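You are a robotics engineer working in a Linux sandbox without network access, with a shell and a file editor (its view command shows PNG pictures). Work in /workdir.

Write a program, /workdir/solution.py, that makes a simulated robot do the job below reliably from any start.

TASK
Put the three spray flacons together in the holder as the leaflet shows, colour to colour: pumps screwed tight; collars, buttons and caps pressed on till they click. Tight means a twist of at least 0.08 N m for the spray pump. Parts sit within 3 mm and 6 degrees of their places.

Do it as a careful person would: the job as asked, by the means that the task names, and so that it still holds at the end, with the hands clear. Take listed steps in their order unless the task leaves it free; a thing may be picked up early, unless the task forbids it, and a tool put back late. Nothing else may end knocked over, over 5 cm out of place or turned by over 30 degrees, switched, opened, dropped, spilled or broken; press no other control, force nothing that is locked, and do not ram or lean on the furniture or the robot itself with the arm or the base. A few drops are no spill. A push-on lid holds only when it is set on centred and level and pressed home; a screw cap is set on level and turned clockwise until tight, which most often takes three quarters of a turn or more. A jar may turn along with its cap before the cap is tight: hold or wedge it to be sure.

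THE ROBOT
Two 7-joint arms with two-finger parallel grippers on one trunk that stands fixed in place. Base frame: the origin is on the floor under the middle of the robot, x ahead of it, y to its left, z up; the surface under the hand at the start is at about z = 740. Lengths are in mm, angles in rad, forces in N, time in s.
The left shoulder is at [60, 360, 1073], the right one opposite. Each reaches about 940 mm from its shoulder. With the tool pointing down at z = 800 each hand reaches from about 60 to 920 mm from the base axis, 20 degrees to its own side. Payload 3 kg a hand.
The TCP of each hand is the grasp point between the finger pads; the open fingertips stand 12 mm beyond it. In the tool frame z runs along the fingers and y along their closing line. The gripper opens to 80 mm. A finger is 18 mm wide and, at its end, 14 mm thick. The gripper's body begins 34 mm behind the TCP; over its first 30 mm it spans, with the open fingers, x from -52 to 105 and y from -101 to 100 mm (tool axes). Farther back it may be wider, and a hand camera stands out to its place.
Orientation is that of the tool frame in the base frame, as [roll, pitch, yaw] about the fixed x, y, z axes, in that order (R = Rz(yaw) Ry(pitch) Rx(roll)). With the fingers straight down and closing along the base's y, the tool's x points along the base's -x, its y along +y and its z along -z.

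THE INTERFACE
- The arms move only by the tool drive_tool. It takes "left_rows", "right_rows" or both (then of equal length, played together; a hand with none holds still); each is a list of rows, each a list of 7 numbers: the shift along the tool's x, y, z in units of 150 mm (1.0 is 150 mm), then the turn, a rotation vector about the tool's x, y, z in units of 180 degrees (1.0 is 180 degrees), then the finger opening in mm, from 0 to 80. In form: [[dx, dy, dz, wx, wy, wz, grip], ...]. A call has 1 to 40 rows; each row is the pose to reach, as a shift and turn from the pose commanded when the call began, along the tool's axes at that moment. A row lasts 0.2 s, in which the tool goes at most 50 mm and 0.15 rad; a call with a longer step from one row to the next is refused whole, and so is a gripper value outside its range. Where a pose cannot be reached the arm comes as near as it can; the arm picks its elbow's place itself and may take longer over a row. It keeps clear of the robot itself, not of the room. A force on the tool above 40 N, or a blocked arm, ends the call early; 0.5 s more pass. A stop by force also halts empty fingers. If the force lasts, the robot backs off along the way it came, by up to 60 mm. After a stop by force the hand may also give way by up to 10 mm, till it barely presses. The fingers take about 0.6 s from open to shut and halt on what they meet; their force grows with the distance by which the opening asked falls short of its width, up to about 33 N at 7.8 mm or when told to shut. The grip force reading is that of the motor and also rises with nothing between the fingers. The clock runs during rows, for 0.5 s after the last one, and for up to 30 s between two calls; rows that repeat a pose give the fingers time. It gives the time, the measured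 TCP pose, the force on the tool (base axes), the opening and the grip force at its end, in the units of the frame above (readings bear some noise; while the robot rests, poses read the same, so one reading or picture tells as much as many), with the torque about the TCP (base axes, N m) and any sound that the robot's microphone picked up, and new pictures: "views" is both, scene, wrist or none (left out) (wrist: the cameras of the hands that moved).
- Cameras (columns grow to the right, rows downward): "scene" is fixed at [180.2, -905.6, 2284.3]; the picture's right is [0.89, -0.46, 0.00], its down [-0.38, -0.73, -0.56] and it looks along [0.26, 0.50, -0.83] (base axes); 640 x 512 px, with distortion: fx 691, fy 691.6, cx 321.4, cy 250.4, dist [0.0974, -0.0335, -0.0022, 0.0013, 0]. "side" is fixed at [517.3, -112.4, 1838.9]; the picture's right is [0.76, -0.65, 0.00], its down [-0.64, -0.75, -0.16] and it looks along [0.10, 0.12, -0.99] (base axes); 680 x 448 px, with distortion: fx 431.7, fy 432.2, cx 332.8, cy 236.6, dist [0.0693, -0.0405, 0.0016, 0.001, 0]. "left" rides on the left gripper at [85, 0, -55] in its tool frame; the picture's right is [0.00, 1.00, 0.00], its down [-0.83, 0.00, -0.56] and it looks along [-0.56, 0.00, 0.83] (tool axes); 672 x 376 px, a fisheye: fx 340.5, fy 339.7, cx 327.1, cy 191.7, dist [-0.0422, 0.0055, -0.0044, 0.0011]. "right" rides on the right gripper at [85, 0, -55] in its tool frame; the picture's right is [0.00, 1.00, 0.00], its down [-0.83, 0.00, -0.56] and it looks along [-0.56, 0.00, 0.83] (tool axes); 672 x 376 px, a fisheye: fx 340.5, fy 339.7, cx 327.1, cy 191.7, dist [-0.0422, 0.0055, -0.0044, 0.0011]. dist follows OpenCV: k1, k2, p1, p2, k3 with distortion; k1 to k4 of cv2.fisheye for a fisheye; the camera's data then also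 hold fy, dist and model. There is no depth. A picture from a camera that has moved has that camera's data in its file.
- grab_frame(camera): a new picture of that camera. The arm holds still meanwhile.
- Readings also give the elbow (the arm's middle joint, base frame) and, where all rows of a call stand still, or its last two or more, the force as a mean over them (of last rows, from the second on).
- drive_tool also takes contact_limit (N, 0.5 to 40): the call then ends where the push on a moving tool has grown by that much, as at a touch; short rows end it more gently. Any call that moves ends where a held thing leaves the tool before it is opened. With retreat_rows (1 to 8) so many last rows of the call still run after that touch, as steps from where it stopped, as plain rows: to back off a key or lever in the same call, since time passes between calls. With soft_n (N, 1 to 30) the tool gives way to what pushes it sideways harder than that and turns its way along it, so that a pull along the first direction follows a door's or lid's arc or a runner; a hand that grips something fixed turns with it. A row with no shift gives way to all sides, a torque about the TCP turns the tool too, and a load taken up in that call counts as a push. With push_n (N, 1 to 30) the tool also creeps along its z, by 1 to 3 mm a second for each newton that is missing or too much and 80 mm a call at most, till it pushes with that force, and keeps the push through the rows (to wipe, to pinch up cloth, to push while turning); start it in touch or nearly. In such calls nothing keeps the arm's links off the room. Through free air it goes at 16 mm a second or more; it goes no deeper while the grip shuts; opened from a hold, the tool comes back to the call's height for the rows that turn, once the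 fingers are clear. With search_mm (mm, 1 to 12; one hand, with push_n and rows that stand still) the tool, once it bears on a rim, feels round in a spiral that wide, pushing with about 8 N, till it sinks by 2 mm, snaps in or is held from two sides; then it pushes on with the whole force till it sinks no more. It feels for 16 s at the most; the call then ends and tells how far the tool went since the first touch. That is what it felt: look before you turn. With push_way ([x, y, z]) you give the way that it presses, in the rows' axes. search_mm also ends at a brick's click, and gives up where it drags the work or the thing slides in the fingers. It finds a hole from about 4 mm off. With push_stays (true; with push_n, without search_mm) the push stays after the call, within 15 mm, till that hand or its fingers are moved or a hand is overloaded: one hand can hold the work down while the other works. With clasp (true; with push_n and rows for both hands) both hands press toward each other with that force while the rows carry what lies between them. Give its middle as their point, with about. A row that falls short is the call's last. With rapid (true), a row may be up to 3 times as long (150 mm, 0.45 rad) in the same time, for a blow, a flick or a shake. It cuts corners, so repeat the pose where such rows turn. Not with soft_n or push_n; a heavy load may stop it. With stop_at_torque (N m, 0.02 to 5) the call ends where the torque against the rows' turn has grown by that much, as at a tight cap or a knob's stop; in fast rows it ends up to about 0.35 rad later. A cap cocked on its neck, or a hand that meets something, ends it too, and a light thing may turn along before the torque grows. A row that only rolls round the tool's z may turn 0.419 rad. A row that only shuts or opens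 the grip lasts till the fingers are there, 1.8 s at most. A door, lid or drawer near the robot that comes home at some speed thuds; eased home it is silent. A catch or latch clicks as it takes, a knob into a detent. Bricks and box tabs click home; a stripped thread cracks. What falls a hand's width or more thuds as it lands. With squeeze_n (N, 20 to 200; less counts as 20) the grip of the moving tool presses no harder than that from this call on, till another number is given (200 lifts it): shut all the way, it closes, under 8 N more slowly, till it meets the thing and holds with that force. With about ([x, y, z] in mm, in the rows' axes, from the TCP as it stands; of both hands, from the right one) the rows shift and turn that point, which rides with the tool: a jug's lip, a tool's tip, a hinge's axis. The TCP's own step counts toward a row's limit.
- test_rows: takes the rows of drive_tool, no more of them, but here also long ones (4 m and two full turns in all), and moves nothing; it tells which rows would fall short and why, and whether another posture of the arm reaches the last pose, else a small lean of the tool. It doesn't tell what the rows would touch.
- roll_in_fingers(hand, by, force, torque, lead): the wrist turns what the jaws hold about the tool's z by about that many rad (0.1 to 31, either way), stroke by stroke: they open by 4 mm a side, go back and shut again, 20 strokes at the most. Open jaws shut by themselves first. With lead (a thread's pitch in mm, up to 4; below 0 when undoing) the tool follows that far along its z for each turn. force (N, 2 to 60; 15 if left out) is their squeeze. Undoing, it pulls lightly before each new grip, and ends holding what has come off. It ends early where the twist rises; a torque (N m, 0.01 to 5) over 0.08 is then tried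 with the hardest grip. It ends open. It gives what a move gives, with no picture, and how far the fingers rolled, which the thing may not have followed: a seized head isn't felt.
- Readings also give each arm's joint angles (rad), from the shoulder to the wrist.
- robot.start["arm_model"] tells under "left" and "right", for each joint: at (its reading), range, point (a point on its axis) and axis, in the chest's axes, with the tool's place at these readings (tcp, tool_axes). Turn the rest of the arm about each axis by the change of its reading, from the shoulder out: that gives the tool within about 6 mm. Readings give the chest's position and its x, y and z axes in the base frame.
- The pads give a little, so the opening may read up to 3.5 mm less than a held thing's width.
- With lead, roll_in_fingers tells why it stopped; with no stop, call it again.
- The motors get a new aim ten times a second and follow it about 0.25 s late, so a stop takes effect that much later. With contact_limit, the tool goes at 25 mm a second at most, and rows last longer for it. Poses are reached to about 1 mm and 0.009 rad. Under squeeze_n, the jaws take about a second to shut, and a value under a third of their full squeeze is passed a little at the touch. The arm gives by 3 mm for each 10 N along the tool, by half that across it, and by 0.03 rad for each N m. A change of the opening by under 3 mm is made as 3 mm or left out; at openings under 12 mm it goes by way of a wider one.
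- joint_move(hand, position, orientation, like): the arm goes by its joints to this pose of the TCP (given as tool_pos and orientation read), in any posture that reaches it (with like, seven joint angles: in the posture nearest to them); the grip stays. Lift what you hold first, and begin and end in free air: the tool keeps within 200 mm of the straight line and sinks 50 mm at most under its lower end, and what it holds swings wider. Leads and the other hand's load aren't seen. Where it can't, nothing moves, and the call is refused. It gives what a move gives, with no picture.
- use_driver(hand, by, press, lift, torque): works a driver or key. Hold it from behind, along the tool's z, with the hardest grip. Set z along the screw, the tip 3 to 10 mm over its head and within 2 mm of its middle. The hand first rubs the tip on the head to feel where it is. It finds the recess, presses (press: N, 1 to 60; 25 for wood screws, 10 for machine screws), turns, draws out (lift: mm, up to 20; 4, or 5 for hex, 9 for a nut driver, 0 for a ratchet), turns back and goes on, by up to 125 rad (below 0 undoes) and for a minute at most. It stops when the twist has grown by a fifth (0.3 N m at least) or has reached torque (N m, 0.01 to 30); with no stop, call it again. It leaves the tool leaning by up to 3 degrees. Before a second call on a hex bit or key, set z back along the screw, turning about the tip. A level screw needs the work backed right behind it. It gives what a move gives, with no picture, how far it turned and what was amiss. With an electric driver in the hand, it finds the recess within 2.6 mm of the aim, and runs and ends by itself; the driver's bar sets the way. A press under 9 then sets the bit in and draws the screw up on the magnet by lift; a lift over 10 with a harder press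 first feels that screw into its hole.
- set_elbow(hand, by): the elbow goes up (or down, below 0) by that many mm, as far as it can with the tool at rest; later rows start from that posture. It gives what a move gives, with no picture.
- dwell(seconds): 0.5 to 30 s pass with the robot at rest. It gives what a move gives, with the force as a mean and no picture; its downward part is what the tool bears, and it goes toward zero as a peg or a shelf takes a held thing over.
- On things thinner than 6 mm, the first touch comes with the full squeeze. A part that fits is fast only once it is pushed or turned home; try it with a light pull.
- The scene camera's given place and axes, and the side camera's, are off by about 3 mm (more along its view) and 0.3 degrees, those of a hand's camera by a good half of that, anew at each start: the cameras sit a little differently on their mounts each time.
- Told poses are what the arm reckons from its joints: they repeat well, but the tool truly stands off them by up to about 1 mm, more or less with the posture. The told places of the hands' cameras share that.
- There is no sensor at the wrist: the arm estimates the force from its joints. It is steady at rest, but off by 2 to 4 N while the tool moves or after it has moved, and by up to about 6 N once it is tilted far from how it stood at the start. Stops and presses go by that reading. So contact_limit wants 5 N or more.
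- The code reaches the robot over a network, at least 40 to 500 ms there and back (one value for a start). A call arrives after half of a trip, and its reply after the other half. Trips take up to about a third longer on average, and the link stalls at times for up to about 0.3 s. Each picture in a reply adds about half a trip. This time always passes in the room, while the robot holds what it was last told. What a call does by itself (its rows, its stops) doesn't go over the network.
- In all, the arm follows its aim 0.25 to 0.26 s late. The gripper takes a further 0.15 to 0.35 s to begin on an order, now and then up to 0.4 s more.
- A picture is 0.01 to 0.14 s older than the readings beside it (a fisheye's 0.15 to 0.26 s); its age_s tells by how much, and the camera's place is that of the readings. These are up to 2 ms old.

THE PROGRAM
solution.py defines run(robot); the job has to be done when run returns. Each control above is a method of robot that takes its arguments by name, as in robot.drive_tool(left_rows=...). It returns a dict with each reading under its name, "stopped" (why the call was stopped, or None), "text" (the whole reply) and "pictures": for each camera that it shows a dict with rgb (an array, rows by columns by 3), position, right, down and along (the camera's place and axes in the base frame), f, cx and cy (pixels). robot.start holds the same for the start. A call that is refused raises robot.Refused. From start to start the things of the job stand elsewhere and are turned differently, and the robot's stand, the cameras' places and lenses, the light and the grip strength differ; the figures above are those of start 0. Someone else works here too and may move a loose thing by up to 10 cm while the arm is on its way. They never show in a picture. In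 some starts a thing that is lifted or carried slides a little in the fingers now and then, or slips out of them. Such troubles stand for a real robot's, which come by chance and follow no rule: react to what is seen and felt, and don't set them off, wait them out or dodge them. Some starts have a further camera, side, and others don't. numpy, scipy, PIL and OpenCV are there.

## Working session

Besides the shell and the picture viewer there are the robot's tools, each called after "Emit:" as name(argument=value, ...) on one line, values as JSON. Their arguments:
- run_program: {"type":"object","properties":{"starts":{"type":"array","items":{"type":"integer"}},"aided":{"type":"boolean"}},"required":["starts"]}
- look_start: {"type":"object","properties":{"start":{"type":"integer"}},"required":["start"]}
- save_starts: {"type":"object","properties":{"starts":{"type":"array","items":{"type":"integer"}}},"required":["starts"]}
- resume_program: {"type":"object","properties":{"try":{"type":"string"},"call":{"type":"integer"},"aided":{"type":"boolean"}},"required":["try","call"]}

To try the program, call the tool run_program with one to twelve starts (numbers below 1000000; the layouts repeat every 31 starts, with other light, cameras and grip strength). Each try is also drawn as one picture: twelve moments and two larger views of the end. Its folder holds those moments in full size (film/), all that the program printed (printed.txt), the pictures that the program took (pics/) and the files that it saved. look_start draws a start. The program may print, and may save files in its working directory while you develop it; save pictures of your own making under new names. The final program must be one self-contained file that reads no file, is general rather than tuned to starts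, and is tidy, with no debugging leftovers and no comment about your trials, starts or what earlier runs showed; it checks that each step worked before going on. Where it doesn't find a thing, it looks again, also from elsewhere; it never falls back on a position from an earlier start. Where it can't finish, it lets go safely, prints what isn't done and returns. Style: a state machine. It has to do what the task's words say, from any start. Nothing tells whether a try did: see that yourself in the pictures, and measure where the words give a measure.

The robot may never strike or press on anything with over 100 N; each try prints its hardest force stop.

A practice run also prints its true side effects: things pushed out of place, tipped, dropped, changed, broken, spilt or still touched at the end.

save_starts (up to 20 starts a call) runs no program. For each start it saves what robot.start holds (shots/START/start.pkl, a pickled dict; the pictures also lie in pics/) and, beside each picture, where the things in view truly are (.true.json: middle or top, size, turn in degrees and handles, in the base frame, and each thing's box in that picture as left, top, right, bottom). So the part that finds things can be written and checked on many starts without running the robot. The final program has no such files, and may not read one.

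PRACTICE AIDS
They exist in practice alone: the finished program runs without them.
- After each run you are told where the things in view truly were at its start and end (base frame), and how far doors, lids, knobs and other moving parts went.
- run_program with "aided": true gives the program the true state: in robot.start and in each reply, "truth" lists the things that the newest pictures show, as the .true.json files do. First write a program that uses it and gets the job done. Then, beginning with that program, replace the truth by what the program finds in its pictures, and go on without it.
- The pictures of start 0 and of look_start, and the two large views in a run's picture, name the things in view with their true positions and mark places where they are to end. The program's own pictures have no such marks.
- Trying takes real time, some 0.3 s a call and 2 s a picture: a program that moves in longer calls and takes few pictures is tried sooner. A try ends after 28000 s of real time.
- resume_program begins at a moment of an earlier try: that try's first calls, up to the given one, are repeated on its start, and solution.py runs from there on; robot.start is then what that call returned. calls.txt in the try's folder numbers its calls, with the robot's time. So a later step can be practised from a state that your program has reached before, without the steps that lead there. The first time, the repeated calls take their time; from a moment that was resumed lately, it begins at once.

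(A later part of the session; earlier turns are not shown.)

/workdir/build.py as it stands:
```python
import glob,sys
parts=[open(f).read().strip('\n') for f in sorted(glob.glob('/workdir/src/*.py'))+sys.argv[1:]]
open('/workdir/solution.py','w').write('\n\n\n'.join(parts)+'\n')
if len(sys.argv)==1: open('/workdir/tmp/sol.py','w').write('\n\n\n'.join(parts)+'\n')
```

Emit:
run_program(starts=[46,47,48,49,50,51,52,53,54,55,56,57])

```text
start 46: the program ran to its end; ended at 1102 s after 514 calls; force stops 0; side effects: none; picture: runs/031_start46/film.png
truly, at the start (base frame, mm): flacon holder middle [760.0, 33.0, 753.0], turned -161.0 degrees; red flacon middle [626.0, 420.0, 783.0], turned -114.0 degrees; green flacon middle [716.0, 436.0, 783.0], turned 18.0 degrees; blue flacon middle [724.0, 343.0, 783.0], turned -122.0 degrees; spray pump middle [810.0, 408.0, 790.0], turned -86.0 degrees; gold collar middle [787.0, -401.0, 754.0], turned -119.0 degrees; black push button middle [736.0, -350.0, 753.0], turned -118.0 degrees; red flacon cap middle [858.0, -375.0, 755.0], turned -101.0 degrees; spray pump middle [815.0, 338.0, 790.0], turned -86.0 degrees; gold collar middle [687.0, -252.0, 754.0], turned -147.0 degrees; black push button middle [693.0, -126.0, 747.0], turned 115.0 degrees; green flacon cap middle [788.0, -289.0, 761.0], turned 163.0 degrees; spray pump middle [820.0, 268.0, 790.0], turned -86.0 degrees; gold collar middle [640.0, -218.0, 754.0], turned 68.0 degrees; black push button middle [666.0, -300.0, 753.0], turned 29.0 degrees; blue flacon cap middle [572.0, -281.0, 761.0], turned 65.0 degrees
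truly, at the end (base frame, mm): flacon holder middle [761.0, 33.0, 753.0], turned -161.0 degrees; red flacon middle [833.0, 53.0, 783.0], turned 19.0 degrees; green flacon middle [763.0, 28.0, 783.0], turned -161.0 degrees; blue flacon middle [692.0, 3.0, 783.0], turned -161.0 degrees; spray pump middle [833.0, 53.0, 795.0], turned -21.0 degrees; gold collar middle [692.0, 3.0, 818.0], turned -94.0 degrees; black push button middle [692.0, 3.0, 836.0], turned -98.0 degrees; red flacon cap middle [833.0, 53.0, 829.0], turned 124.0 degrees; spray pump middle [763.0, 28.0, 795.0], turned -114.0 degrees; gold collar middle [763.0, 28.0, 818.0], turned 128.0 degrees; black push button middle [763.0, 28.0, 836.0], turned 30.0 degrees; green flacon cap middle [763.0, 28.0, 829.0], turned -28.0 degrees; spray pump middle [692.0, 3.0, 795.0], turned 142.0 degrees; gold collar middle [833.0, 53.0, 818.0], turned 80.0 degrees; black push button middle [833.0, 53.0, 836.0], turned -177.0 degrees; blue flacon cap middle [692.0, 3.0, 829.0], turned -82.0 degrees
The red flacon is home in the red pocket.
The green flacon is home in the green pocket.
The blue flacon is home in the blue pocket.
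The white pump is home in the red pocket.
The white pump is home in the green pocket.
The white pump is home in the blue pocket.
The gold collar is home in the red pocket.
The gold collar is home in the green pocket.
The gold collar is home in the blue pocket.
The black button is home in the red pocket.
The black button is home in the green pocket.
The black button is home in the blue pocket.
The red cap is home in the red pocket.
The green cap is home in the green pocket.
The blue cap is home in the blue pocket.
All three flacons are put together.

start 47: the program ran to its end; ended at 1200 s after 517 calls; force stops 0; side effects: none; picture: runs/031_start47/film.png
truly, at the start (base frame, mm): flacon holder middle [745.0, 55.0, 753.0], turned 11.0 degrees; red flacon middle [616.0, 285.0, 783.0], turned 9.0 degrees; green flacon middle [717.0, 223.0, 783.0], turned -31.0 degrees; blue flacon middle [726.0, 339.0, 783.0], turned 161.0 degrees; spray pump middle [815.0, 357.0, 790.0], turned -107.0 degrees; gold collar middle [629.0, -365.0, 754.0], turned 16.0 degrees; black push button middle [796.0, -169.0, 753.0], turned -168.0 degrees; red flacon cap middle [784.0, -281.0, 761.0], turned -77.0 degrees; spray pump middle [794.0, 290.0, 790.0], turned -107.0 degrees; gold collar middle [796.0, -422.0, 748.0], turned 173.0 degrees; black push button middle [607.0, -215.0, 753.0], turned -147.0 degrees; green flacon cap middle [600.0, -247.0, 761.0], turned 24.0 degrees; spray pump middle [774.0, 223.0, 790.0], turned -107.0 degrees; gold collar middle [727.0, -359.0, 754.0], turned -165.0 degrees; black push button middle [564.0, -180.0, 753.0], turned -92.0 degrees; blue flacon cap middle [594.0, -316.0, 761.0], turned 7.0 degrees
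truly, at the end (base frame, mm): flacon holder middle [745.0, 55.0, 753.0], turned 11.0 degrees; red flacon middle [670.0, 46.0, 783.0], turned 10.0 degrees; green flacon middle [744.0, 60.0, 783.0], turned 11.0 degrees; blue flacon middle [818.0, 74.0, 783.0], turned 11.0 degrees; spray pump middle [670.0, 46.0, 795.0], turned 116.0 degrees; gold collar middle [818.0, 74.0, 818.0], turned -80.0 degrees; black push button middle [670.0, 46.0, 836.0], turned -98.0 degrees; red flacon cap middle [670.0, 46.0, 829.0], turned -34.0 degrees; spray pump middle [744.0, 60.0, 795.0], turned 131.0 degrees; gold collar middle [670.0, 46.0, 818.0], turned 179.0 degrees; black push button middle [744.0, 60.0, 836.0], turned 177.0 degrees; green flacon cap middle [744.0, 60.0, 829.0], turned 43.0 degrees; spray pump middle [818.0, 74.0, 795.0], turned -96.0 degrees; gold collar middle [744.0, 60.0, 818.0], turned 131.0 degrees; black push button middle [818.0, 74.0, 836.0], turned 55.0 degrees; blue flacon cap middle [818.0, 74.0, 829.0], turned -4.0 degrees
The blue flacon is home in the blue pocket.
The green flacon is home in the green pocket.
The red flacon is home in the red pocket.
The white pump is home in the blue pocket.
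The white pump is home in the green pocket.
The white pump is home in the red pocket.
The gold collar is home in the blue pocket.
The gold collar is home in the green pocket.
The gold collar is home in the red pocket.
The black button is home in the blue pocket.
The black button is home in the green pocket.
The black button is home in the red pocket.
The blue cap is home in the blue pocket.
The green cap is home in the green pocket.
The red cap is home in the red pocket.
All three flacons are put together.

start 48: the program ran to its end; ended at 1191 s after 522 calls; force stops 0; side effects: none; picture: runs/031_start48/film.png
truly, at the start (base frame, mm): flacon holder middle [736.0, -26.0, 753.0], turned 169.0 degrees; red flacon middle [718.0, 251.0, 783.0], turned -8.0 degrees; green flacon middle [623.0, 321.0, 783.0], turned 11.0 degrees; blue flacon middle [862.0, 240.0, 777.0], turned 86.0 degrees; spray pump middle [778.0, 305.0, 790.0], turned -90.0 degrees; gold collar middle [592.0, -455.0, 754.0], turned -158.0 degrees; black push button middle [590.0, -151.0, 747.0], turned -150.0 degrees; red flacon cap middle [561.0, -323.0, 761.0], turned -77.0 degrees; spray pump middle [778.0, 235.0, 790.0], turned -90.0 degrees; gold collar middle [737.0, -290.0, 754.0], turned -172.0 degrees; black push button middle [858.0, -485.0, 747.0], turned -93.0 degrees; green flacon cap middle [692.0, -407.0, 761.0], turned 112.0 degrees; spray pump middle [778.0, 165.0, 790.0], turned -90.0 degrees; gold collar middle [644.0, -452.0, 754.0], turned 83.0 degrees; black push button middle [802.0, -394.0, 753.0], turned -34.0 degrees; blue flacon cap middle [859.0, -243.0, 755.0], turned -43.0 degrees
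truly, at the end (base frame, mm): flacon holder middle [736.0, -25.0, 753.0], turned 168.0 degrees; red flacon middle [809.0, -45.0, 783.0], turned -12.0 degrees; green flacon middle [736.0, -30.0, 783.0], turned 168.0 degrees; blue flacon middle [662.0, -15.0, 783.0], turned 168.0 degrees; spray pump middle [809.0, -45.0, 795.0], turned 4.0 degrees; gold collar middle [809.0, -45.0, 818.0], turned 6.0 degrees; black push button middle [809.0, -45.0, 836.0], turned 3.0 degrees; red flacon cap middle [809.0, -45.0, 829.0], turned -101.0 degrees; spray pump middle [736.0, -30.0, 795.0], turned -102.0 degrees; gold collar middle [662.0, -15.0, 818.0], turned 119.0 degrees; black push button middle [662.0, -15.0, 836.0], turned 17.0 degrees; green flacon cap middle [736.0, -30.0, 829.0], turned -114.0 degrees; spray pump middle [662.0, -15.0, 795.0], turned 125.0 degrees; gold collar middle [736.0, -30.0, 818.0], turned -163.0 degrees; black push button middle [736.0, -30.0, 836.0], turned 0.0 degrees; blue flacon cap middle [662.0, -15.0, 829.0], turned 67.0 degrees
The red flacon is home in the red pocket.
The green flacon is home in the green pocket.
The blue flacon is home in the blue pocket.
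The white pump is home in the red pocket.
The white pump is home in the green pocket.
The white pump is home in the blue pocket.
The gold collar is home in the red pocket.
The gold collar is home in the green pocket.
The gold collar is home in the blue pocket.
The black button is home in the red pocket.
The black button is home in the green pocket.
The black button is home in the blue pocket.
The red cap is home in the red pocket.
Trouble: the green cap is not where it was.
The green cap is home in the green pocket.
The blue cap is home in the blue pocket.
All three flacons are put together.

start 49: the program ran to its end; ended at 1029 s after 505 calls; force stops 0; side effects: none; picture: runs/031_start49/film.png
truly, at the start (base frame, mm): flacon holder middle [682.0, 10.0, 753.0], turned 39.0 degrees; red flacon middle [739.0, 250.0, 783.0], turned 73.0 degrees; green flacon middle [680.0, 308.0, 783.0], turned 25.0 degrees; blue flacon middle [636.0, 210.0, 783.0], turned 94.0 degrees; spray pump middle [803.0, 370.0, 790.0], turned -92.0 degrees; gold collar middle [710.0, -459.0, 754.0], turned -105.0 degrees; black push button middle [613.0, -305.0, 753.0], turned 115.0 degrees; red flacon cap middle [803.0, -427.0, 761.0], turned -64.0 degrees; spray pump middle [801.0, 300.0, 790.0], turned -92.0 degrees; gold collar middle [768.0, -183.0, 748.0], turned 80.0 degrees; black push button middle [691.0, -425.0, 753.0], turned 99.0 degrees; green flacon cap middle [638.0, -175.0, 755.0], turned -114.0 degrees; spray pump middle [799.0, 230.0, 790.0], turned -92.0 degrees; gold collar middle [643.0, -385.0, 754.0], turned -47.0 degrees; black push button middle [856.0, -289.0, 747.0], turned -112.0 degrees; blue flacon cap middle [794.0, -250.0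, 761.0], turned -73.0 degrees
truly, at the end (base frame, mm): flacon holder middle [682.0, 10.0, 753.0], turned 39.0 degrees; red flacon middle [621.0, -33.0, 783.0], turned 39.0 degrees; green flacon middle [680.0, 14.0, 783.0], turned -141.0 degrees; blue flacon middle [738.0, 62.0, 783.0], turned 39.0 degrees; spray pump middle [621.0, -33.0, 795.0], turned 125.0 degrees; gold collar middle [738.0, 62.0, 818.0], turned -171.0 degrees; black push button middle [738.0, 62.0, 836.0], turned -70.0 degrees; red flacon cap middle [621.0, -33.0, 829.0], turned -35.0 degrees; spray pump middle [680.0, 14.0, 795.0], turned 125.0 degrees; gold collar middle [621.0, -33.0, 818.0], turned 70.0 degrees; black push button middle [680.0, 14.0, 836.0], turned 162.0 degrees; green flacon cap middle [680.0, 14.0, 829.0], turned -66.0 degrees; spray pump middle [738.0, 62.0, 795.0], turned 144.0 degrees; gold collar middle [680.0, 14.0, 818.0], turned -5.0 degrees; black push button middle [621.0, -33.0, 836.0], turned 31.0 degrees; blue flacon cap middle [738.0, 62.0, 829.0], turned 130.0 degrees
The blue flacon is home in the blue pocket.
The green flacon is home in the green pocket.
The red flacon is home in the red pocket.
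The white pump is home in the blue pocket.
The white pump is home in the green pocket.
The white pump is home in the red pocket.
Trouble: the gold collar is not between the fingers.
The gold collar is home in the blue pocket.
The gold collar is home in the green pocket.
The gold collar is home in the red pocket.
The black button is home in the blue pocket.
The black button is home in the green pocket.
The black button is home in the red pocket.
The blue cap is home in the blue pocket.
The green cap is home in the green pocket.
The red cap is home in the red pocket.
All three flacons are put together.

start 50: the program ran to its end; ended at 1045 s after 510 calls; force stops 0; side effects: none; picture: runs/031_start50/film.png
truly, at the start (base frame, mm): flacon holder middle [690.0, 217.0, 753.0], turned -168.0 degrees; red flacon middle [753.0, 507.0, 783.0], turned 77.0 degrees; green flacon middle [637.0, 482.0, 783.0], turned 141.0 degrees; blue flacon middle [755.0, 440.0, 783.0], turned 40.0 degrees; spray pump middle [812.0, 539.0, 790.0], turned -88.0 degrees; gold collar middle [725.0, -168.0, 754.0], turned 165.0 degrees; black push button middle [762.0, -211.0, 753.0], turned 49.0 degrees; red flacon cap middle [816.0, -188.0, 761.0], turned -155.0 degrees; spray pump middle [814.0, 469.0, 790.0], turned -88.0 degrees; gold collar middle [636.0, -218.0, 754.0], turned 177.0 degrees; black push button middle [830.0, -140.0, 753.0], turned 173.0 degrees; green flacon cap middle [717.0, -300.0, 761.0], turned -3.0 degrees; spray pump middle [816.0, 399.0, 790.0], turned -88.0 degrees; gold collar middle [658.0, -102.0, 754.0], turned -150.0 degrees; black push button middle [619.0, -158.0, 753.0], turned -106.0 degrees; blue flacon cap middle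 [775.0, -321.0, 761.0], turned 24.0 degrees
truly, at the end (base frame, mm): flacon holder middle [690.0, 217.0, 753.0], turned -169.0 degrees; red flacon middle [765.0, 227.0, 783.0], turned -169.0 degrees; green flacon middle [691.0, 213.0, 783.0], turned -170.0 degrees; blue flacon middle [617.0, 199.0, 783.0], turned 10.0 degrees; spray pump middle [765.0, 227.0, 795.0], turned -108.0 degrees; gold collar middle [617.0, 199.0, 818.0], turned 85.0 degrees; black push button middle [691.0, 213.0, 836.0], turned -1.0 degrees; red flacon cap middle [765.0, 227.0, 829.0], turned 86.0 degrees; spray pump middle [691.0, 213.0, 795.0], turned 145.0 degrees; gold collar middle [765.0, 227.0, 818.0], turned 98.0 degrees; black push button middle [617.0, 199.0, 836.0], turned 171.0 degrees; green flacon cap middle [691.0, 213.0, 829.0], turned -77.0 degrees; spray pump middle [617.0, 199.0, 795.0], turned 146.0 degrees; gold collar middle [691.0, 213.0, 818.0], turned -108.0 degrees; black push button middle [765.0, 227.0, 836.0], turned -33.0 degrees; blue flacon cap middle [617.0, 199.0, 829.0], turned -94.0 degrees
The red flacon is home in the red pocket.
The green flacon is home in the green pocket.
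The blue flacon is home in the blue pocket.
The white pump is home in the red pocket.
The white pump is home in the green pocket.
The white pump is home in the blue pocket.
The gold collar is home in the red pocket.
The gold collar is home in the green pocket.
The gold collar is home in the blue pocket.
The black button is home in the red pocket.
The black button is home in the green pocket.
The black button is home in the blue pocket.
The red cap is home in the red pocket.
The green cap is home in the green pocket.
The blue cap is home in the blue pocket.
All three flacons are put together.

start 51: the program ran to its end; ended at 1425 s after 639 calls; force stops 0; side effects: none; picture: runs/031_start51/film.png
truly, at the start (base frame, mm): flacon holder middle [702.0, 37.0, 753.0], turned 72.0 degrees; red flacon middle [788.0, 417.0, 783.0], turned 67.0 degrees; green flacon middle [682.0, 472.0, 783.0], turned -128.0 degrees; blue flacon middle [667.0, 409.0, 783.0], turned -174.0 degrees; spray pump middle [853.0, 456.0, 790.0], turned -102.0 degrees; gold collar middle [707.0, -270.0, 754.0], turned -5.0 degrees; black push button middle [700.0, -138.0, 747.0], turned -112.0 degrees; red flacon cap middle [774.0, -284.0, 761.0], turned 10.0 degrees; spray pump middle [838.0, 387.0, 790.0], turned -102.0 degrees; gold collar middle [862.0, -207.0, 754.0], turned 53.0 degrees; black push button middle [903.0, -365.0, 747.0], turned -71.0 degrees; green flacon cap middle [743.0, -208.0, 761.0], turned -155.0 degrees; spray pump middle [824.0, 319.0, 790.0], turned -102.0 degrees; gold collar middle [814.0, -387.0, 754.0], turned -143.0 degrees; black push button middle [671.0, -423.0, 747.0], turned 86.0 degrees; blue flacon cap middle [706.0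, -343.0, 761.0], turned -24.0 degrees
truly, at the end (base frame, mm): flacon holder middle [704.0, 38.0, 753.0], turned 72.0 degrees; red flacon middle [676.0, -32.0, 783.0], turned 71.0 degrees; green flacon middle [700.0, 40.0, 783.0], turned 72.0 degrees; blue flacon middle [723.0, 111.0, 783.0], turned -108.0 degrees; spray pump middle [676.0, -32.0, 795.0], turned -169.0 degrees; gold collar middle [723.0, 111.0, 818.0], turned -96.0 degrees; black push button middle [700.0, 40.0, 836.0], turned -128.0 degrees; red flacon cap middle [776.0, -287.0, 761.0], turned -60.0 degrees; spray pump middle [700.0, 40.0, 795.0], turned -135.0 degrees; gold collar middle [980.0, 678.0, 748.0], turned 122.0 degrees; black push button middle [903.0, -365.0, 747.0], turned -71.0 degrees; green flacon cap middle [700.0, 40.0, 829.0], turned -78.0 degrees; spray pump middle [723.0, 111.0, 795.0], turned 135.0 degrees; gold collar middle [700.0, 40.0, 818.0], turned -133.0 degrees; black push button middle [723.0, 111.0, 836.0], turned 22.0 degrees; blue flacon cap middle [723.0, 111.0, 829.0], turned 87.0 degrees
The blue flacon is home in the blue pocket.
The green flacon is home in the green pocket.
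The red flacon is home in the red pocket.
The white pump is home in the blue pocket.
The white pump is home in the green pocket.
The white pump is home in the red pocket.
The gold collar is home in the blue pocket.
The gold collar is home in the green pocket.
Trouble: the gold collar is not between the fingers.
Trouble: the right hand was stopped (stopped in row 10 (right hand): the held thing left the tool; the commanded pose is now the measured one).
Trouble: no collar that is due is to be seen where a hand can take it.
Trouble: no collar that is due is to be seen where a hand can take it.
Trouble: no collar that is due is to be seen where a hand can take it.
The black button is home in the blue pocket.
The black button is home in the green pocket.
The blue cap is home in the blue pocket.
The green cap is home in the green pocket.
Not done: collar (red pocket), button (red pocket), cap (red pocket).

start 52: the program ran to its end; ended at 1160 s after 549 calls; force stops 0; side effects: none; picture: runs/031_start52/film.png
truly, at the start (base frame, mm): flacon holder middle [777.0, 51.0, 753.0], turned 38.0 degrees; red flacon middle [737.0, 339.0, 783.0], turned -150.0 degrees; green flacon middle [665.0, 332.0, 783.0], turned 87.0 degrees; blue flacon middle [765.0, 400.0, 783.0], turned 87.0 degrees; spray pump middle [844.0, 471.0, 790.0], turned -96.0 degrees; gold collar middle [745.0, -200.0, 754.0], turned 140.0 degrees; black push button middle [749.0, -249.0, 753.0], turned -10.0 degrees; red flacon cap middle [675.0, -307.0, 761.0], turned -58.0 degrees; spray pump middle [836.0, 402.0, 790.0], turned -96.0 degrees; gold collar middle [910.0, -159.0, 748.0], turned 96.0 degrees; black push button middle [601.0, -350.0, 747.0], turned 161.0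 degrees; green flacon cap middle [822.0, -155.0, 761.0], turned -8.0 degrees; spray pump middle [828.0, 332.0, 790.0], turned -96.0 degrees; gold collar middle [725.0, -154.0, 754.0], turned 23.0 degrees; black push button middle [861.0, -179.0, 753.0], turned -79.0 degrees; blue flacon cap middle [588.0, -252.0, 755.0], turned 118.0 degrees
truly, at the end (base frame, mm): flacon holder middle [777.0, 51.0, 753.0], turned 38.0 degrees; red flacon middle [715.0, 9.0, 783.0], turned 37.0 degrees; green flacon middle [775.0, 55.0, 783.0], turned 38.0 degrees; blue flacon middle [835.0, 100.0, 783.0], turned -142.0 degrees; spray pump middle [715.0, 9.0, 795.0], turned -120.0 degrees; gold collar middle [775.0, 55.0, 818.0], turned 58.0 degrees; black push button middle [775.0, 55.0, 836.0], turned -107.0 degrees; red flacon cap middle [715.0, 9.0, 829.0], turned -83.0 degrees; spray pump middle [775.0, 55.0, 795.0], turned -119.0 degrees; gold collar middle [715.0, 9.0, 818.0], turned 42.0 degrees; black push button middle [835.0, 100.0, 836.0], turned 64.0 degrees; green flacon cap middle [775.0, 55.0, 829.0], turned 150.0 degrees; spray pump middle [835.0, 100.0, 795.0], turned -118.0 degrees; gold collar middle [835.0, 100.0, 818.0], turned 20.0 degrees; black push button middle [715.0, 9.0, 836.0], turned 34.0 degrees; blue flacon cap middle [835.0, 100.0, 829.0], turned 83.0 degrees
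The blue flacon is home in the blue pocket.
The green flacon is home in the green pocket.
The red flacon is home in the red pocket.
The white pump is home in the blue pocket.
The white pump is home in the green pocket.
The white pump is home in the red pocket.
The gold collar is home in the blue pocket.
The gold collar is home in the green pocket.
The gold collar is home in the red pocket.
The black button is home in the blue pocket.
The black button is home in the green pocket.
The black button is home in the red pocket.
The blue cap is home in the blue pocket.
The green cap is home in the green pocket.
The red cap is home in the red pocket.
All three flacons are put together.

start 53: the program ran to its end; ended at 1163 s after 549 calls; force stops 1, the hardest at 40 N; side effects: none; picture: runs/031_start53/film.png
truly, at the start (base frame, mm): flacon holder middle [806.0, 79.0, 753.0], turned 146.0 degrees; red flacon middle [595.0, 244.0, 777.0], turned 155.0 degrees; green flacon middle [750.0, 411.0, 783.0], turned -100.0 degrees; blue flacon middle [689.0, 351.0, 783.0], turned -137.0 degrees; spray pump middle [834.0, 403.0, 790.0], turned -88.0 degrees; gold collar middle [732.0, -369.0, 748.0], turned 35.0 degrees; black push button middle [715.0, -122.0, 753.0], turned 80.0 degrees; red flacon cap middle [775.0, -228.0, 761.0], turned 29.0 degrees; spray pump middle [836.0, 333.0, 790.0], turned -88.0 degrees; gold collar middle [878.0, -169.0, 754.0], turned -158.0 degrees; black push button middle [663.0, -112.0, 753.0], turned 59.0 degrees; green flacon cap middle [690.0, -284.0, 761.0], turned 175.0 degrees; spray pump middle [839.0, 264.0, 790.0], turned -88.0 degrees; gold collar middle [883.0, -246.0, 754.0], turned -145.0 degrees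; black push button middle [651.0, -268.0, 753.0], turned -133.0 degrees; blue flacon cap middle [601.0, -191.0, 755.0], turned -85.0 degrees
truly, at the end (base frame, mm): flacon holder middle [806.0, 79.0, 753.0], turned 146.0 degrees; red flacon middle [866.0, 33.0, 783.0], turned -34.0 degrees; green flacon middle [804.0, 75.0, 783.0], turned -34.0 degrees; blue flacon middle [742.0, 117.0, 783.0], turned 146.0 degrees; spray pump middle [866.0, 33.0, 795.0], turned -18.0 degrees; black push button middle [742.0, 117.0, 836.0], turned -14.0 degrees; red flacon cap middle [866.0, 33.0, 829.0], turned -147.0 degrees; spray pump middle [804.0, 75.0, 795.0], turned -108.0 degrees; gold collar middle [804.0, 75.0, 818.0], turned -117.0 degrees; black push button middle [804.0, 75.0, 836.0], turned 84.0 degrees; green flacon cap middle [804.0, 75.0, 829.0], turned -124.0 degrees; spray pump middle [742.0, 117.0, 795.0], turned -123.0 degrees; gold collar middle [742.0, 117.0, 818.0], turned -130.0 degrees; black push button middle [866.0, 33.0, 836.0], turned -138.0 degrees; blue flacon cap middle [742.0, 117.0, 829.0], turned 56.0 degrees
The red flacon is home in the red pocket.
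The green flacon is home in the green pocket.
The blue flacon is home in the blue pocket.
The white pump is home in the red pocket.
The white pump is home in the green pocket.
The white pump is home in the blue pocket.
The gold collar is home in the red pocket.
The gold collar is home in the green pocket.
The gold collar is home in the blue pocket.
The black button is home in the red pocket.
The black button is home in the green pocket.
The black button is home in the blue pocket.
The red cap is home in the red pocket.
The green cap is home in the green pocket.
The blue cap is home in the blue pocket.
All three flacons are put together.

start 54: the program ran to its end; ended at 1054 s after 502 calls; force stops 0; side effects: none; picture: runs/031_start54/film.png
truly, at the start (base frame, mm): flacon holder middle [756.0, 55.0, 753.0], turned -21.0 degrees; red flacon middle [646.0, 200.0, 783.0], turned 37.0 degrees; green flacon middle [683.0, 360.0, 783.0], turned -90.0 degrees; blue flacon middle [621.0, 383.0, 783.0], turned -17.0 degrees; spray pump middle [798.0, 355.0, 790.0], turned -90.0 degrees; gold collar middle [591.0, -265.0, 754.0], turned 84.0 degrees; black push button middle [638.0, -219.0, 753.0], turned 108.0 degrees; red flacon cap middle [823.0, -343.0, 761.0], turned -106.0 degrees; spray pump middle [798.0, 285.0, 790.0], turned -90.0 degrees; gold collar middle [698.0, -215.0, 754.0], turned 50.0 degrees; black push button middle [636.0, -367.0, 753.0], turned 144.0 degrees; green flacon cap middle [791.0, -269.0, 761.0], turned -31.0 degrees; spray pump middle [797.0, 215.0, 790.0], turned -90.0 degrees; gold collar middle [620.0, -178.0, 748.0], turned -10.0 degrees; black push button middle [695.0, -468.0, 747.0], turned -139.0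 degrees; blue flacon cap middle [838.0, -168.0, 754.0], turned 98.0 degrees
truly, at the end (base frame, mm): flacon holder middle [756.0, 55.0, 753.0], turned -21.0 degrees; red flacon middle [689.0, 88.0, 783.0], turned 159.0 degrees; green flacon middle [759.0, 60.0, 783.0], turned -22.0 degrees; blue flacon middle [828.0, 32.0, 783.0], turned 159.0 degrees; spray pump middle [689.0, 88.0, 795.0], turned -126.0 degrees; gold collar middle [828.0, 32.0, 818.0], turned 87.0 degrees; black push button middle [759.0, 60.0, 836.0], turned 27.0 degrees; red flacon cap middle [689.0, 88.0, 829.0], turned 161.0 degrees; spray pump middle [759.0, 60.0, 795.0], turned -113.0 degrees; gold collar middle [689.0, 88.0, 818.0], turned 113.0 degrees; black push button middle [828.0, 32.0, 836.0], turned -26.0 degrees; green flacon cap middle [759.0, 60.0, 829.0], turned -98.0 degrees; spray pump middle [828.0, 32.0, 795.0], turned -3.0 degrees; gold collar middle [759.0, 60.0, 818.0], turned 40.0 degrees; black push button middle [689.0, 88.0, 836.0], turned 171.0 degrees; blue flacon cap middle [828.0, 32.0, 829.0], turned -67.0 degrees
The blue flacon is home in the blue pocket.
The green flacon is home in the green pocket.
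The red flacon is home in the red pocket.
The white pump is home in the blue pocket.
The white pump is home in the green pocket.
The white pump is home in the red pocket.
The gold collar is home in the blue pocket.
The gold collar is home in the green pocket.
The gold collar is home in the red pocket.
The black button is home in the blue pocket.
The black button is home in the green pocket.
The black button is home in the red pocket.
The blue cap is home in the blue pocket.
The green cap is home in the green pocket.
The red cap is home in the red pocket.
All three flacons are put together.

start 55: the program ran to its end; ended at 1025 s after 488 calls; force stops 1, the hardest at 40 N; side effects: none; picture: runs/031_start55/film.png
truly, at the start (base frame, mm): flacon holder middle [716.0, 136.0, 753.0], turned 43.0 degrees; red flacon middle [601.0, 440.0, 783.0], turned 161.0 degrees; green flacon middle [595.0, 310.0, 783.0], turned 30.0 degrees; blue flacon middle [711.0, 369.0, 783.0], turned -104.0 degrees; spray pump middle [775.0, 474.0, 790.0], turned -90.0 degrees; gold collar middle [657.0, -97.0, 754.0], turned -49.0 degrees; black push button middle [640.0, -254.0, 753.0], turned -37.0 degrees; red flacon cap middle [602.0, -104.0, 761.0], turned -132.0 degrees; spray pump middle [775.0, 404.0, 790.0], turned -90.0 degrees; gold collar middle [689.0, -237.0, 754.0], turned 8.0 degrees; black push button middle [574.0, -298.0, 753.0], turned 112.0 degrees; green flacon cap middle [572.0, -233.0, 761.0], turned 59.0 degrees; spray pump middle [775.0, 334.0, 790.0], turned -90.0 degrees; gold collar middle [811.0, -34.0, 748.0], turned 37.0 degrees; black push button middle [776.0, -117.0, 753.0], turned 158.0 degrees; blue flacon cap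 middle [721.0, -118.0, 761.0], turned -96.0 degrees
truly, at the end (base frame, mm): flacon holder middle [716.0, 137.0, 753.0], turned 43.0 degrees; red flacon middle [658.0, 89.0, 783.0], turned 43.0 degrees; green flacon middle [713.0, 140.0, 783.0], turned -137.0 degrees; blue flacon middle [767.0, 192.0, 783.0], turned -137.0 degrees; spray pump middle [767.0, 192.0, 795.0], turned 147.0 degrees; gold collar middle [767.0, 192.0, 818.0], turned -17.0 degrees; black push button middle [713.0, 140.0, 836.0], turned -114.0 degrees; red flacon cap middle [658.0, 89.0, 829.0], turned -70.0 degrees; spray pump middle [658.0, 89.0, 795.0], turned 132.0 degrees; gold collar middle [713.0, 140.0, 818.0], turned -85.0 degrees; black push button middle [767.0, 192.0, 836.0], turned 36.0 degrees; green flacon cap middle [713.0, 140.0, 829.0], turned -97.0 degrees; spray pump middle [713.0, 140.0, 795.0], turned 147.0 degrees; gold collar middle [658.0, 89.0, 818.0], turned 171.0 degrees; black push button middle [658.0, 89.0, 836.0], turned -158.0 degrees; blue flacon cap middle [767.0, 192.0, 829.0], turned -156.0 degrees
The blue flacon is home in the blue pocket.
The green flacon is home in the green pocket.
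The red flacon is home in the red pocket.
The white pump is home in the blue pocket.
The white pump is home in the green pocket.
The white pump is home in the red pocket.
The gold collar is home in the blue pocket.
The gold collar is home in the green pocket.
The gold collar is home in the red pocket.
The black button is home in the blue pocket.
The black button is home in the green pocket.
The black button is home in the red pocket.
The blue cap is home in the blue pocket.
The green cap is home in the green pocket.
The red cap is home in the red pocket.
All three flacons are put together.

start 56: the program ran to its end; ended at 975 s after 479 calls; force stops 0; side effects: none; picture: runs/031_start56/film.png
truly, at the start (base frame, mm): flacon holder middle [686.0, 37.0, 753.0], turned 130.0 degrees; red flacon middle [616.0, 364.0, 783.0], turned 75.0 degrees; green flacon middle [732.0, 242.0, 783.0], turned 153.0 degrees; blue flacon middle [742.0, 328.0, 783.0], turned -76.0 degrees; spray pump middle [806.0, 391.0, 790.0], turned -88.0 degrees; gold collar middle [857.0, -132.0, 748.0], turned -145.0 degrees; black push button middle [536.0, -170.0, 746.0], turned 78.0 degrees; red flacon cap middle [711.0, -322.0, 761.0], turned 122.0 degrees; spray pump middle [808.0, 321.0, 790.0], turned -88.0 degrees; gold collar middle [598.0, -306.0, 754.0], turned -6.0 degrees; black push button middle [546.0, -337.0, 747.0], turned 65.0 degrees; green flacon cap middle [684.0, -452.0, 755.0], turned -68.0 degrees; spray pump middle [810.0, 251.0, 790.0], turned -88.0 degrees; gold collar middle [766.0, -235.0, 754.0], turned -124.0 degrees; black push button middle [581.0, -264.0, 753.0], turned 121.0 degrees; blue flacon cap middle [817.0, -183.0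, 761.0], turned 160.0 degrees
truly, at the end (base frame, mm): flacon holder middle [687.0, 38.0, 753.0], turned 129.0 degrees; red flacon middle [732.0, -24.0, 783.0], turned 129.0 degrees; green flacon middle [684.0, 34.0, 783.0], turned 129.0 degrees; blue flacon middle [637.0, 93.0, 783.0], turned -51.0 degrees; spray pump middle [732.0, -24.0, 795.0], turned -123.0 degrees; gold collar middle [637.0, 93.0, 818.0], turned -20.0 degrees; black push button middle [637.0, 93.0, 836.0], turned 55.0 degrees; red flacon cap middle [732.0, -24.0, 829.0], turned -66.0 degrees; spray pump middle [684.0, 34.0, 795.0], turned 157.0 degrees; gold collar middle [732.0, -24.0, 818.0], turned 66.0 degrees; green flacon cap middle [684.0, 34.0, 829.0], turned -149.0 degrees; spray pump middle [637.0, 93.0, 795.0], turned 145.0 degrees; gold collar middle [684.0, 34.0, 818.0], turned 19.0 degrees; black push button middle [684.0, 34.0, 836.0], turned 81.0 degrees; blue flacon cap middle [637.0, 93.0, 829.0], turned 28.0 degrees
The red flacon is home in the red pocket.
The green flacon is home in the green pocket.
The blue flacon is home in the blue pocket.
The white pump is home in the red pocket.
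The white pump is home in the green pocket.
The white pump is home in the blue pocket.
The gold collar is home in the red pocket.
The gold collar is home in the green pocket.
The gold collar is home in the blue pocket.
The black button is home in the red pocket.
The black button is home in the green pocket.
The black button is home in the blue pocket.
The red cap is home in the red pocket.
The green cap is home in the green pocket.
The blue cap is home in the blue pocket.
All three flacons are put together.

start 57: the program ran to its end; ended at 1063 s after 509 calls; force stops 0; side effects: none; picture: runs/031_start57/film.png
truly, at the start (base frame, mm): flacon holder middle [722.0, -39.0, 753.0], turned -152.0 degrees; red flacon middle [691.0, 325.0, 783.0], turned -171.0 degrees; green flacon middle [624.0, 207.0, 783.0], turned 39.0 degrees; blue flacon middle [731.0, 189.0, 783.0], turned 9.0 degrees; spray pump middle [806.0, 303.0, 790.0], turned -96.0 degrees; gold collar middle [710.0, -303.0, 754.0], turned -8.0 degrees; black push button middle [675.0, -373.0, 753.0], turned -120.0 degrees; red flacon cap middle [661.0, -322.0, 761.0], turned -138.0 degrees; spray pump middle [799.0, 233.0, 790.0], turned -96.0 degrees; gold collar middle [569.0, -273.0, 754.0], turned -167.0 degrees; black push button middle [599.0, -351.0, 753.0], turned -93.0 degrees; green flacon cap middle [577.0, -445.0, 761.0], turned -81.0 degrees; spray pump middle [792.0, 164.0, 790.0], turned -96.0 degrees; gold collar middle [719.0, -514.0, 748.0], turned 108.0 degrees; black push button middle [861.0, -329.0, 747.0], turned -105.0 degrees; blue flacon cap middle [858.0, -367.0, 755.0], turned 80.0 degrees
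truly, at the end (base frame, mm): flacon holder middle [723.0, -38.0, 753.0], turned -153.0 degrees; red flacon middle [792.0, -8.0, 783.0], turned 27.0 degrees; green flacon middle [725.0, -43.0, 783.0], turned -153.0 degrees; blue flacon middle [659.0, -77.0, 783.0], turned -153.0 degrees; spray pump middle [659.0, -77.0, 795.0], turned 126.0 degrees; gold collar middle [725.0, -43.0, 818.0], turned 17.0 degrees; black push button middle [725.0, -43.0, 836.0], turned -63.0 degrees; red flacon cap middle [792.0, -8.0, 829.0], turned 103.0 degrees; spray pump middle [725.0, -43.0, 795.0], turned -113.0 degrees; gold collar middle [792.0, -8.0, 818.0], turned 22.0 degrees; black push button middle [792.0, -8.0, 836.0], turned 176.0 degrees; green flacon cap middle [725.0, -43.0, 829.0], turned -65.0 degrees; spray pump middle [792.0, -8.0, 795.0], turned -23.0 degrees; gold collar middle [659.0, -77.0, 818.0], turned 75.0 degrees; black push button middle [659.0, -77.0, 836.0], turned -34.0 degrees; blue flacon cap middle [659.0, -77.0, 829.0], turned -48.0 degrees
The red flacon is home in the red pocket.
The green flacon is home in the green pocket.
The blue flacon is home in the blue pocket.
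The white pump is home in the red pocket.
The white pump is home in the green pocket.
The white pump is home in the blue pocket.
The gold collar is home in the red pocket.
The gold collar is home in the green pocket.
The gold collar is home in the blue pocket.
The black button is home in the red pocket.
The black button is home in the green pocket.
The black button is home in the blue pocket.
The red cap is home in the red pocket.
The green cap is home in the green pocket.
The blue cap is home in the blue pocket.
All three flacons are put together.
```

View /workdir/runs/031_start51/film.png

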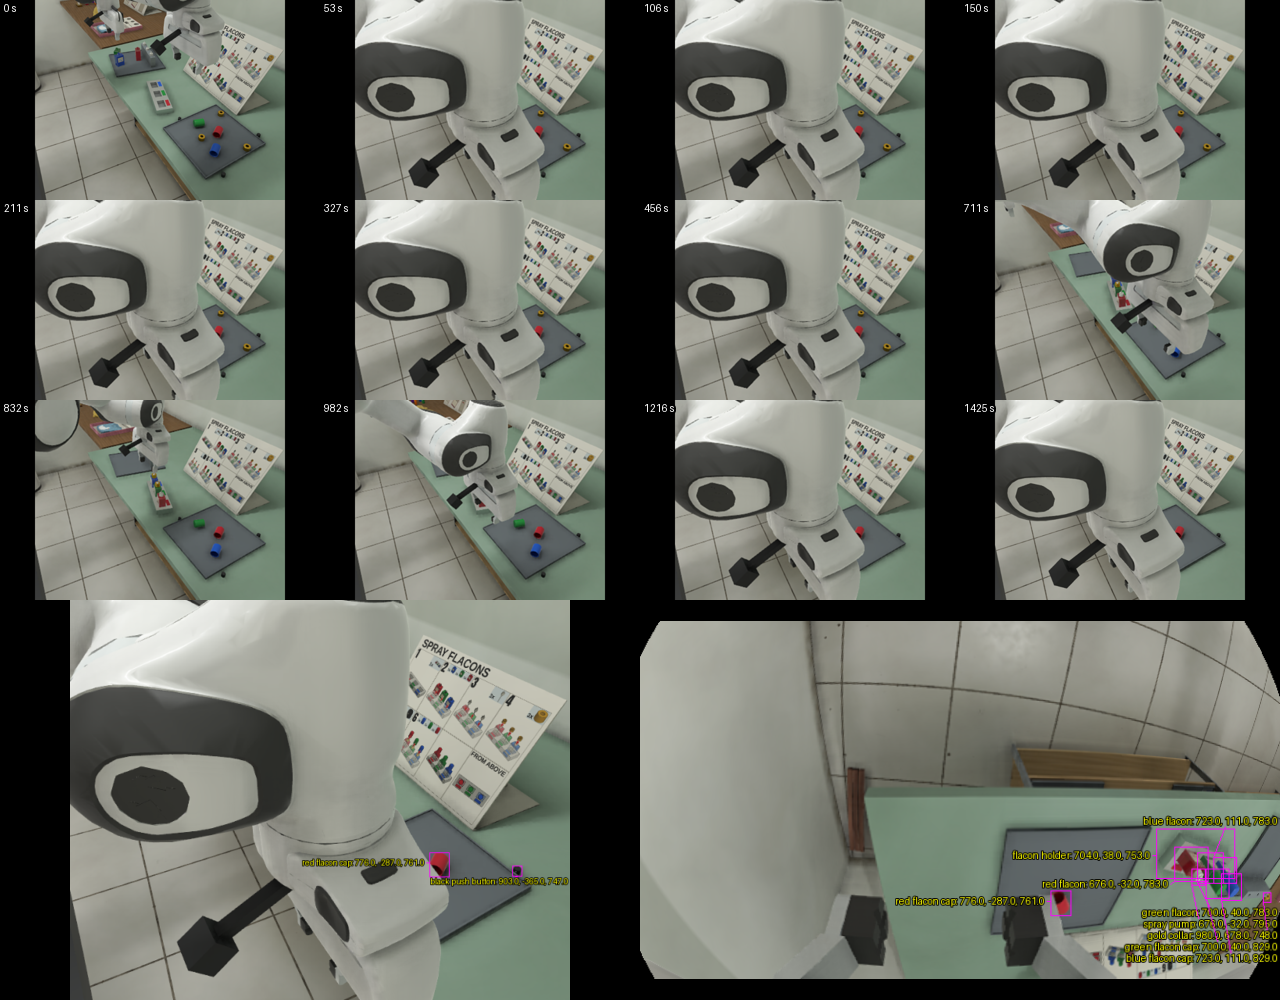

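```bash
cd /workdir; head -5 runs/031_start53/calls.txt | cut -c1-250; for s in 51 53 55; do echo == $s; grep -n -i "stop" runs/031_start$s/calls.txt | grep -vi "contact\|touch\|torque" | cut -c1-260 | head; done
```

```text
1 1.0 s drive_tool
2 3.2 s joint_move
3 5.5 s joint_move
4 8.4 s drive_tool
5 8.4 s grab_frame
== 51
== 53
== 55
```

```bash
cd /workdir && cp solution.py tmp/final_031.py && python build.py exp/log.py && awk '$2>640 && $2<800' runs/031_start51/calls.txt | awk '{printf "%s:%s:%s ", $1,$2,substr($4,1,5)}'; ls runs/031_start51/pics | grep png | tr '\n' ' ' | cut -c1-3000
```

```text
282:640.3:drive 283:644.7:drive 284:645.0:grab_ 285:647.0:drive 286:647.2:grab_ 287:649.9:drive 288:652.1:drive 289:654.3:drive 290:655.6:drive 291:673.4:drive 292:676.1:drive 293:678.2:drive 294:680.1:drive 295:682.7:drive 296:687.3:drive 297:687.5:grab_ 298:689.6:drive 299:689.9:grab_ 300:692.9:drive 301:694.9:drive 302:697.2:drive 303:698.6:drive 304:701.1:drive 305:702.9:drive 306:705.0:drive 307:708.6:joint 308:711.0:drive 309:711.2:grab_ 310:713.9:drive 311:714.1:grab_ 312:717.3:drive 313:717.5:grab_ 314:720.2:drive 315:720.4:grab_ 316:722.7:joint 317:725.1:drive 318:725.4:grab_ 319:728.0:drive 320:728.3:grab_ 321:731.5:drive 322:731.7:grab_ 323:734.4:drive 324:734.6:grab_ 325:743.8:joint 326:749.0:drive 327:749.3:grab_ 328:751.4:drive 329:751.6:grab_ 330:754.5:drive 331:756.5:drive 332:758.9:drive 333:760.3:drive 334:762.2:drive 335:763.4:drive 336:766.0:drive 337:767.9:drive 338:769.5:drive 339:771.5:drive 340:774.6:joint 341:777.0:drive 342:777.2:grab_ 343:779.8:drive 344:780.0:grab_ 345:783.3:drive 346:783.5:grab_ 347:786.2:drive 348:786.4:grab_ 349:788.7:joint 350:791.0:drive 351:791.3:grab_ 352:794.0:drive 353:794.2:grab_ 354:797.4:drive 355:797.7:grab_ 000_left.png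 000_right.png 000_scene.png 000_side.png 005_left.png 007_left.png 010_left.png 012_left.png 016_right.png 019_right.png 021_right.png 024_right.png 029_left.png 031_left.png 040_left.png 043_left.png 054_left.png 057_left.png 061_left.png 063_left.png 075_left.png 077_left.png 094_left.png 096_left.png 099_left.png 101_left.png 112_left.png 114_left.png 126_left.png 128_left.png 130_left.png 133_left.png 142_left.png 144_left.png 155_left.png 157_left.png 181_left.png 183_left.png 185_left.png 188_left.png 197_left.png 199_left.png 210_right.png 212_right.png 235_right.png 237_right.png 242_left.png 245_left.png 253_left.png 255_left.png 265_left.png 267_left.png 289_left.png 292_left.png 297_right.png 299_right.png 307_right.png 309_right.png 319_right.png 321_right.png 330_right.png 332_right.png 344_right.png 346_right.png 357_right.png 359_right.png 361_right.png 363_right.png 366_left.png 368_left.png 370_left.png 372_left.png 376_right.png 378_right.png 391_right.png 393_right.png 395_right.png 397_right.png 401_left.png 403_left.png 405_left.png 407_left.png 410_left.png 412_left.png 414_left.png 416_left.png 420_right.png 423_right.png 425_right.png 427_right.png 431_right.png 433_right.png 435_right.png 437_right.png 440_left.png 442_left.png 444_left.png 446_left.png 450_left.png 452_left.png 454_left.png 456_left.png 460_right.png 462_right.png 464_right.png 466_right.png 470_right.png 472_right.png 475_right.png 477_right.png 480_left.png 482_left.png 484_left.png 486_left.png 489_left.png 491_left.png 493_left.png 495_left.png 499_right.png 502_right.png 504_right.png 506_right.png 510_right.png 512_right.png 514_right.png 516_right.png 519_left.png 521_left.png 523_left.png 525_left.png 529_left.png 531_left.png 533_left.png 535_left.png 539_right.png 541_right.png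 543_right.png 545_right.png 547_right.png 549_right.png 558_right.png 560_right.png 570_right.png 572_right.png 580_right.png 582_right.png 593_right.png 595_right.png 611_left.png 613_left.png 621_left.png 623_left.png 631_left.png 633_left.png 642_left.png 644_left.png 656_right.png 658_right.png 674_right.png 676_right.png 684_right.png 686_right.png 
```

Emit:
run_program(starts=[51,53,55], aided=true)

```text
start 51: the program ran to its end; ended at 1146 s after 507 calls; force stops 0; side effects: none; picture: runs/032_start51/film.png
truly, at the start (base frame, mm): flacon holder middle [702.0, 37.0, 753.0], turned 72.0 degrees; red flacon middle [788.0, 417.0, 783.0], turned 67.0 degrees; green flacon middle [682.0, 472.0, 783.0], turned -128.0 degrees; blue flacon middle [667.0, 409.0, 783.0], turned -174.0 degrees; spray pump middle [853.0, 456.0, 790.0], turned -102.0 degrees; gold collar middle [707.0, -270.0, 754.0], turned -5.0 degrees; black push button middle [700.0, -138.0, 747.0], turned -112.0 degrees; red flacon cap middle [774.0, -284.0, 761.0], turned 10.0 degrees; spray pump middle [838.0, 387.0, 790.0], turned -102.0 degrees; gold collar middle [862.0, -207.0, 754.0], turned 53.0 degrees; black push button middle [903.0, -365.0, 747.0], turned -71.0 degrees; green flacon cap middle [743.0, -208.0, 761.0], turned -155.0 degrees; spray pump middle [824.0, 319.0, 790.0], turned -102.0 degrees; gold collar middle [814.0, -387.0, 754.0], turned -143.0 degrees; black push button middle [671.0, -423.0, 747.0], turned 86.0 degrees; blue flacon cap middle [706.0, -343.0, 761.0], turned -24.0 degrees
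truly, at the end (base frame, mm): flacon holder middle [700.0, 39.0, 753.0], turned 73.0 degrees; red flacon middle [675.0, -32.0, 783.0], turned 74.0 degrees; green flacon middle [696.0, 40.0, 783.0], turned 73.0 degrees; blue flacon middle [717.0, 111.0, 783.0], turned -107.0 degrees; spray pump middle [675.0, -32.0, 795.0], turned -166.0 degrees; gold collar middle [717.0, 111.0, 818.0], turned -99.0 degrees; black push button middle [696.0, 40.0, 836.0], turned -128.0 degrees; red flacon cap middle [675.0, -32.0, 829.0], turned -46.0 degrees; spray pump middle [696.0, 40.0, 795.0], turned -134.0 degrees; gold collar middle [675.0, -32.0, 818.0], turned 175.0 degrees; black push button middle [675.0, -32.0, 836.0], turned 77.0 degrees; green flacon cap middle [696.0, 40.0, 829.0], turned -91.0 degrees; spray pump middle [717.0, 111.0, 795.0], turned 135.0 degrees; gold collar middle [696.0, 40.0, 818.0], turned -131.0 degrees; black push button middle [717.0, 111.0, 836.0], turned 26.0 degrees; blue flacon cap middle [717.0, 111.0, 829.0], turned 39.0 degrees
All three flacons are put together.

start 53: the program ran to its end; ended at 1183 s after 559 calls; force stops 0; side effects: none; picture: runs/032_start53/film.png
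truly, at the start (base frame, mm): flacon holder middle [806.0, 79.0, 753.0], turned 146.0 degrees; red flacon middle [595.0, 244.0, 777.0], turned 155.0 degrees; green flacon middle [750.0, 411.0, 783.0], turned -100.0 degrees; blue flacon middle [689.0, 351.0, 783.0], turned -137.0 degrees; spray pump middle [834.0, 403.0, 790.0], turned -88.0 degrees; gold collar middle [732.0, -369.0, 748.0], turned 35.0 degrees; black push button middle [715.0, -122.0, 753.0], turned 80.0 degrees; red flacon cap middle [775.0, -228.0, 761.0], turned 29.0 degrees; spray pump middle [836.0, 333.0, 790.0], turned -88.0 degrees; gold collar middle [878.0, -169.0, 754.0], turned -158.0 degrees; black push button middle [663.0, -112.0, 753.0], turned 59.0 degrees; green flacon cap middle [690.0, -284.0, 761.0], turned 175.0 degrees; spray pump middle [839.0, 264.0, 790.0], turned -88.0 degrees; gold collar middle [883.0, -246.0, 754.0], turned -145.0 degrees; black push button middle [651.0, -268.0, 753.0], turned -133.0 degrees; blue flacon cap middle [601.0, -191.0, 755.0], turned -85.0 degrees
truly, at the end (base frame, mm): flacon holder middle [806.0, 79.0, 753.0], turned 146.0 degrees; red flacon middle [866.0, 33.0, 783.0], turned -34.0 degrees; green flacon middle [804.0, 75.0, 783.0], turned -34.0 degrees; blue flacon middle [742.0, 117.0, 783.0], turned 146.0 degrees; spray pump middle [866.0, 33.0, 795.0], turned -15.0 degrees; black push button middle [742.0, 117.0, 836.0], turned 165.0 degrees; red flacon cap middle [866.0, 33.0, 829.0], turned -143.0 degrees; spray pump middle [804.0, 75.0, 795.0], turned -103.0 degrees; gold collar middle [804.0, 75.0, 818.0], turned -173.0 degrees; black push button middle [804.0, 75.0, 836.0], turned 86.0 degrees; green flacon cap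 middle [804.0, 75.0, 829.0], turned -109.0 degrees; spray pump middle [742.0, 117.0, 795.0], turned -106.0 degrees; gold collar middle [742.0, 117.0, 818.0], turned -148.0 degrees; black push button middle [866.0, 33.0, 836.0], turned -135.0 degrees; blue flacon cap middle [742.0, 117.0, 829.0], turned 56.0 degrees
TROUBLE pick 299: the gold collar is not between the fingers.
All three flacons are put together.

start 55: the program ran to its end; ended at 1032 s after 489 calls; force stops 0; side effects: none; picture: runs/032_start55/film.png
truly, at the start (base frame, mm): flacon holder middle [716.0, 136.0, 753.0], turned 43.0 degrees; red flacon middle [601.0, 440.0, 783.0], turned 161.0 degrees; green flacon middle [595.0, 310.0, 783.0], turned 30.0 degrees; blue flacon middle [711.0, 369.0, 783.0], turned -104.0 degrees; spray pump middle [775.0, 474.0, 790.0], turned -90.0 degrees; gold collar middle [657.0, -97.0, 754.0], turned -49.0 degrees; black push button middle [640.0, -254.0, 753.0], turned -37.0 degrees; red flacon cap middle [602.0, -104.0, 761.0], turned -132.0 degrees; spray pump middle [775.0, 404.0, 790.0], turned -90.0 degrees; gold collar middle [689.0, -237.0, 754.0], turned 8.0 degrees; black push button middle [574.0, -298.0, 753.0], turned 112.0 degrees; green flacon cap middle [572.0, -233.0, 761.0], turned 59.0 degrees; spray pump middle [775.0, 334.0, 790.0], turned -90.0 degrees; gold collar middle [811.0, -34.0, 748.0], turned 37.0 degrees; black push button middle [776.0, -117.0, 753.0], turned 158.0 degrees; blue flacon cap middle [721.0, -118.0, 761.0], turned -96.0 degrees
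truly, at the end (base frame, mm): flacon holder middle [716.0, 136.0, 753.0], turned 43.0 degrees; red flacon middle [658.0, 89.0, 783.0], turned 43.0 degrees; green flacon middle [714.0, 139.0, 783.0], turned -137.0 degrees; blue flacon middle [768.0, 191.0, 783.0], turned -137.0 degrees; spray pump middle [768.0, 191.0, 795.0], turned 147.0 degrees; gold collar middle [768.0, 191.0, 818.0], turned -2.0 degrees; black push button middle [714.0, 139.0, 836.0], turned -115.0 degrees; red flacon cap middle [658.0, 89.0, 829.0], turned -77.0 degrees; spray pump middle [658.0, 89.0, 795.0], turned 134.0 degrees; gold collar middle [714.0, 139.0, 818.0], turned -78.0 degrees; black push button middle [768.0, 191.0, 836.0], turned 36.0 degrees; green flacon cap middle [714.0, 139.0, 829.0], turned -93.0 degrees; spray pump middle [714.0, 139.0, 795.0], turned 145.0 degrees; gold collar middle [658.0, 89.0, 818.0], turned 169.0 degrees; black push button middle [658.0, 89.0, 836.0], turned -161.0 degrees; blue flacon cap middle [768.0, 191.0, 829.0], turned -156.0 degrees
All three flacons are put together.
```

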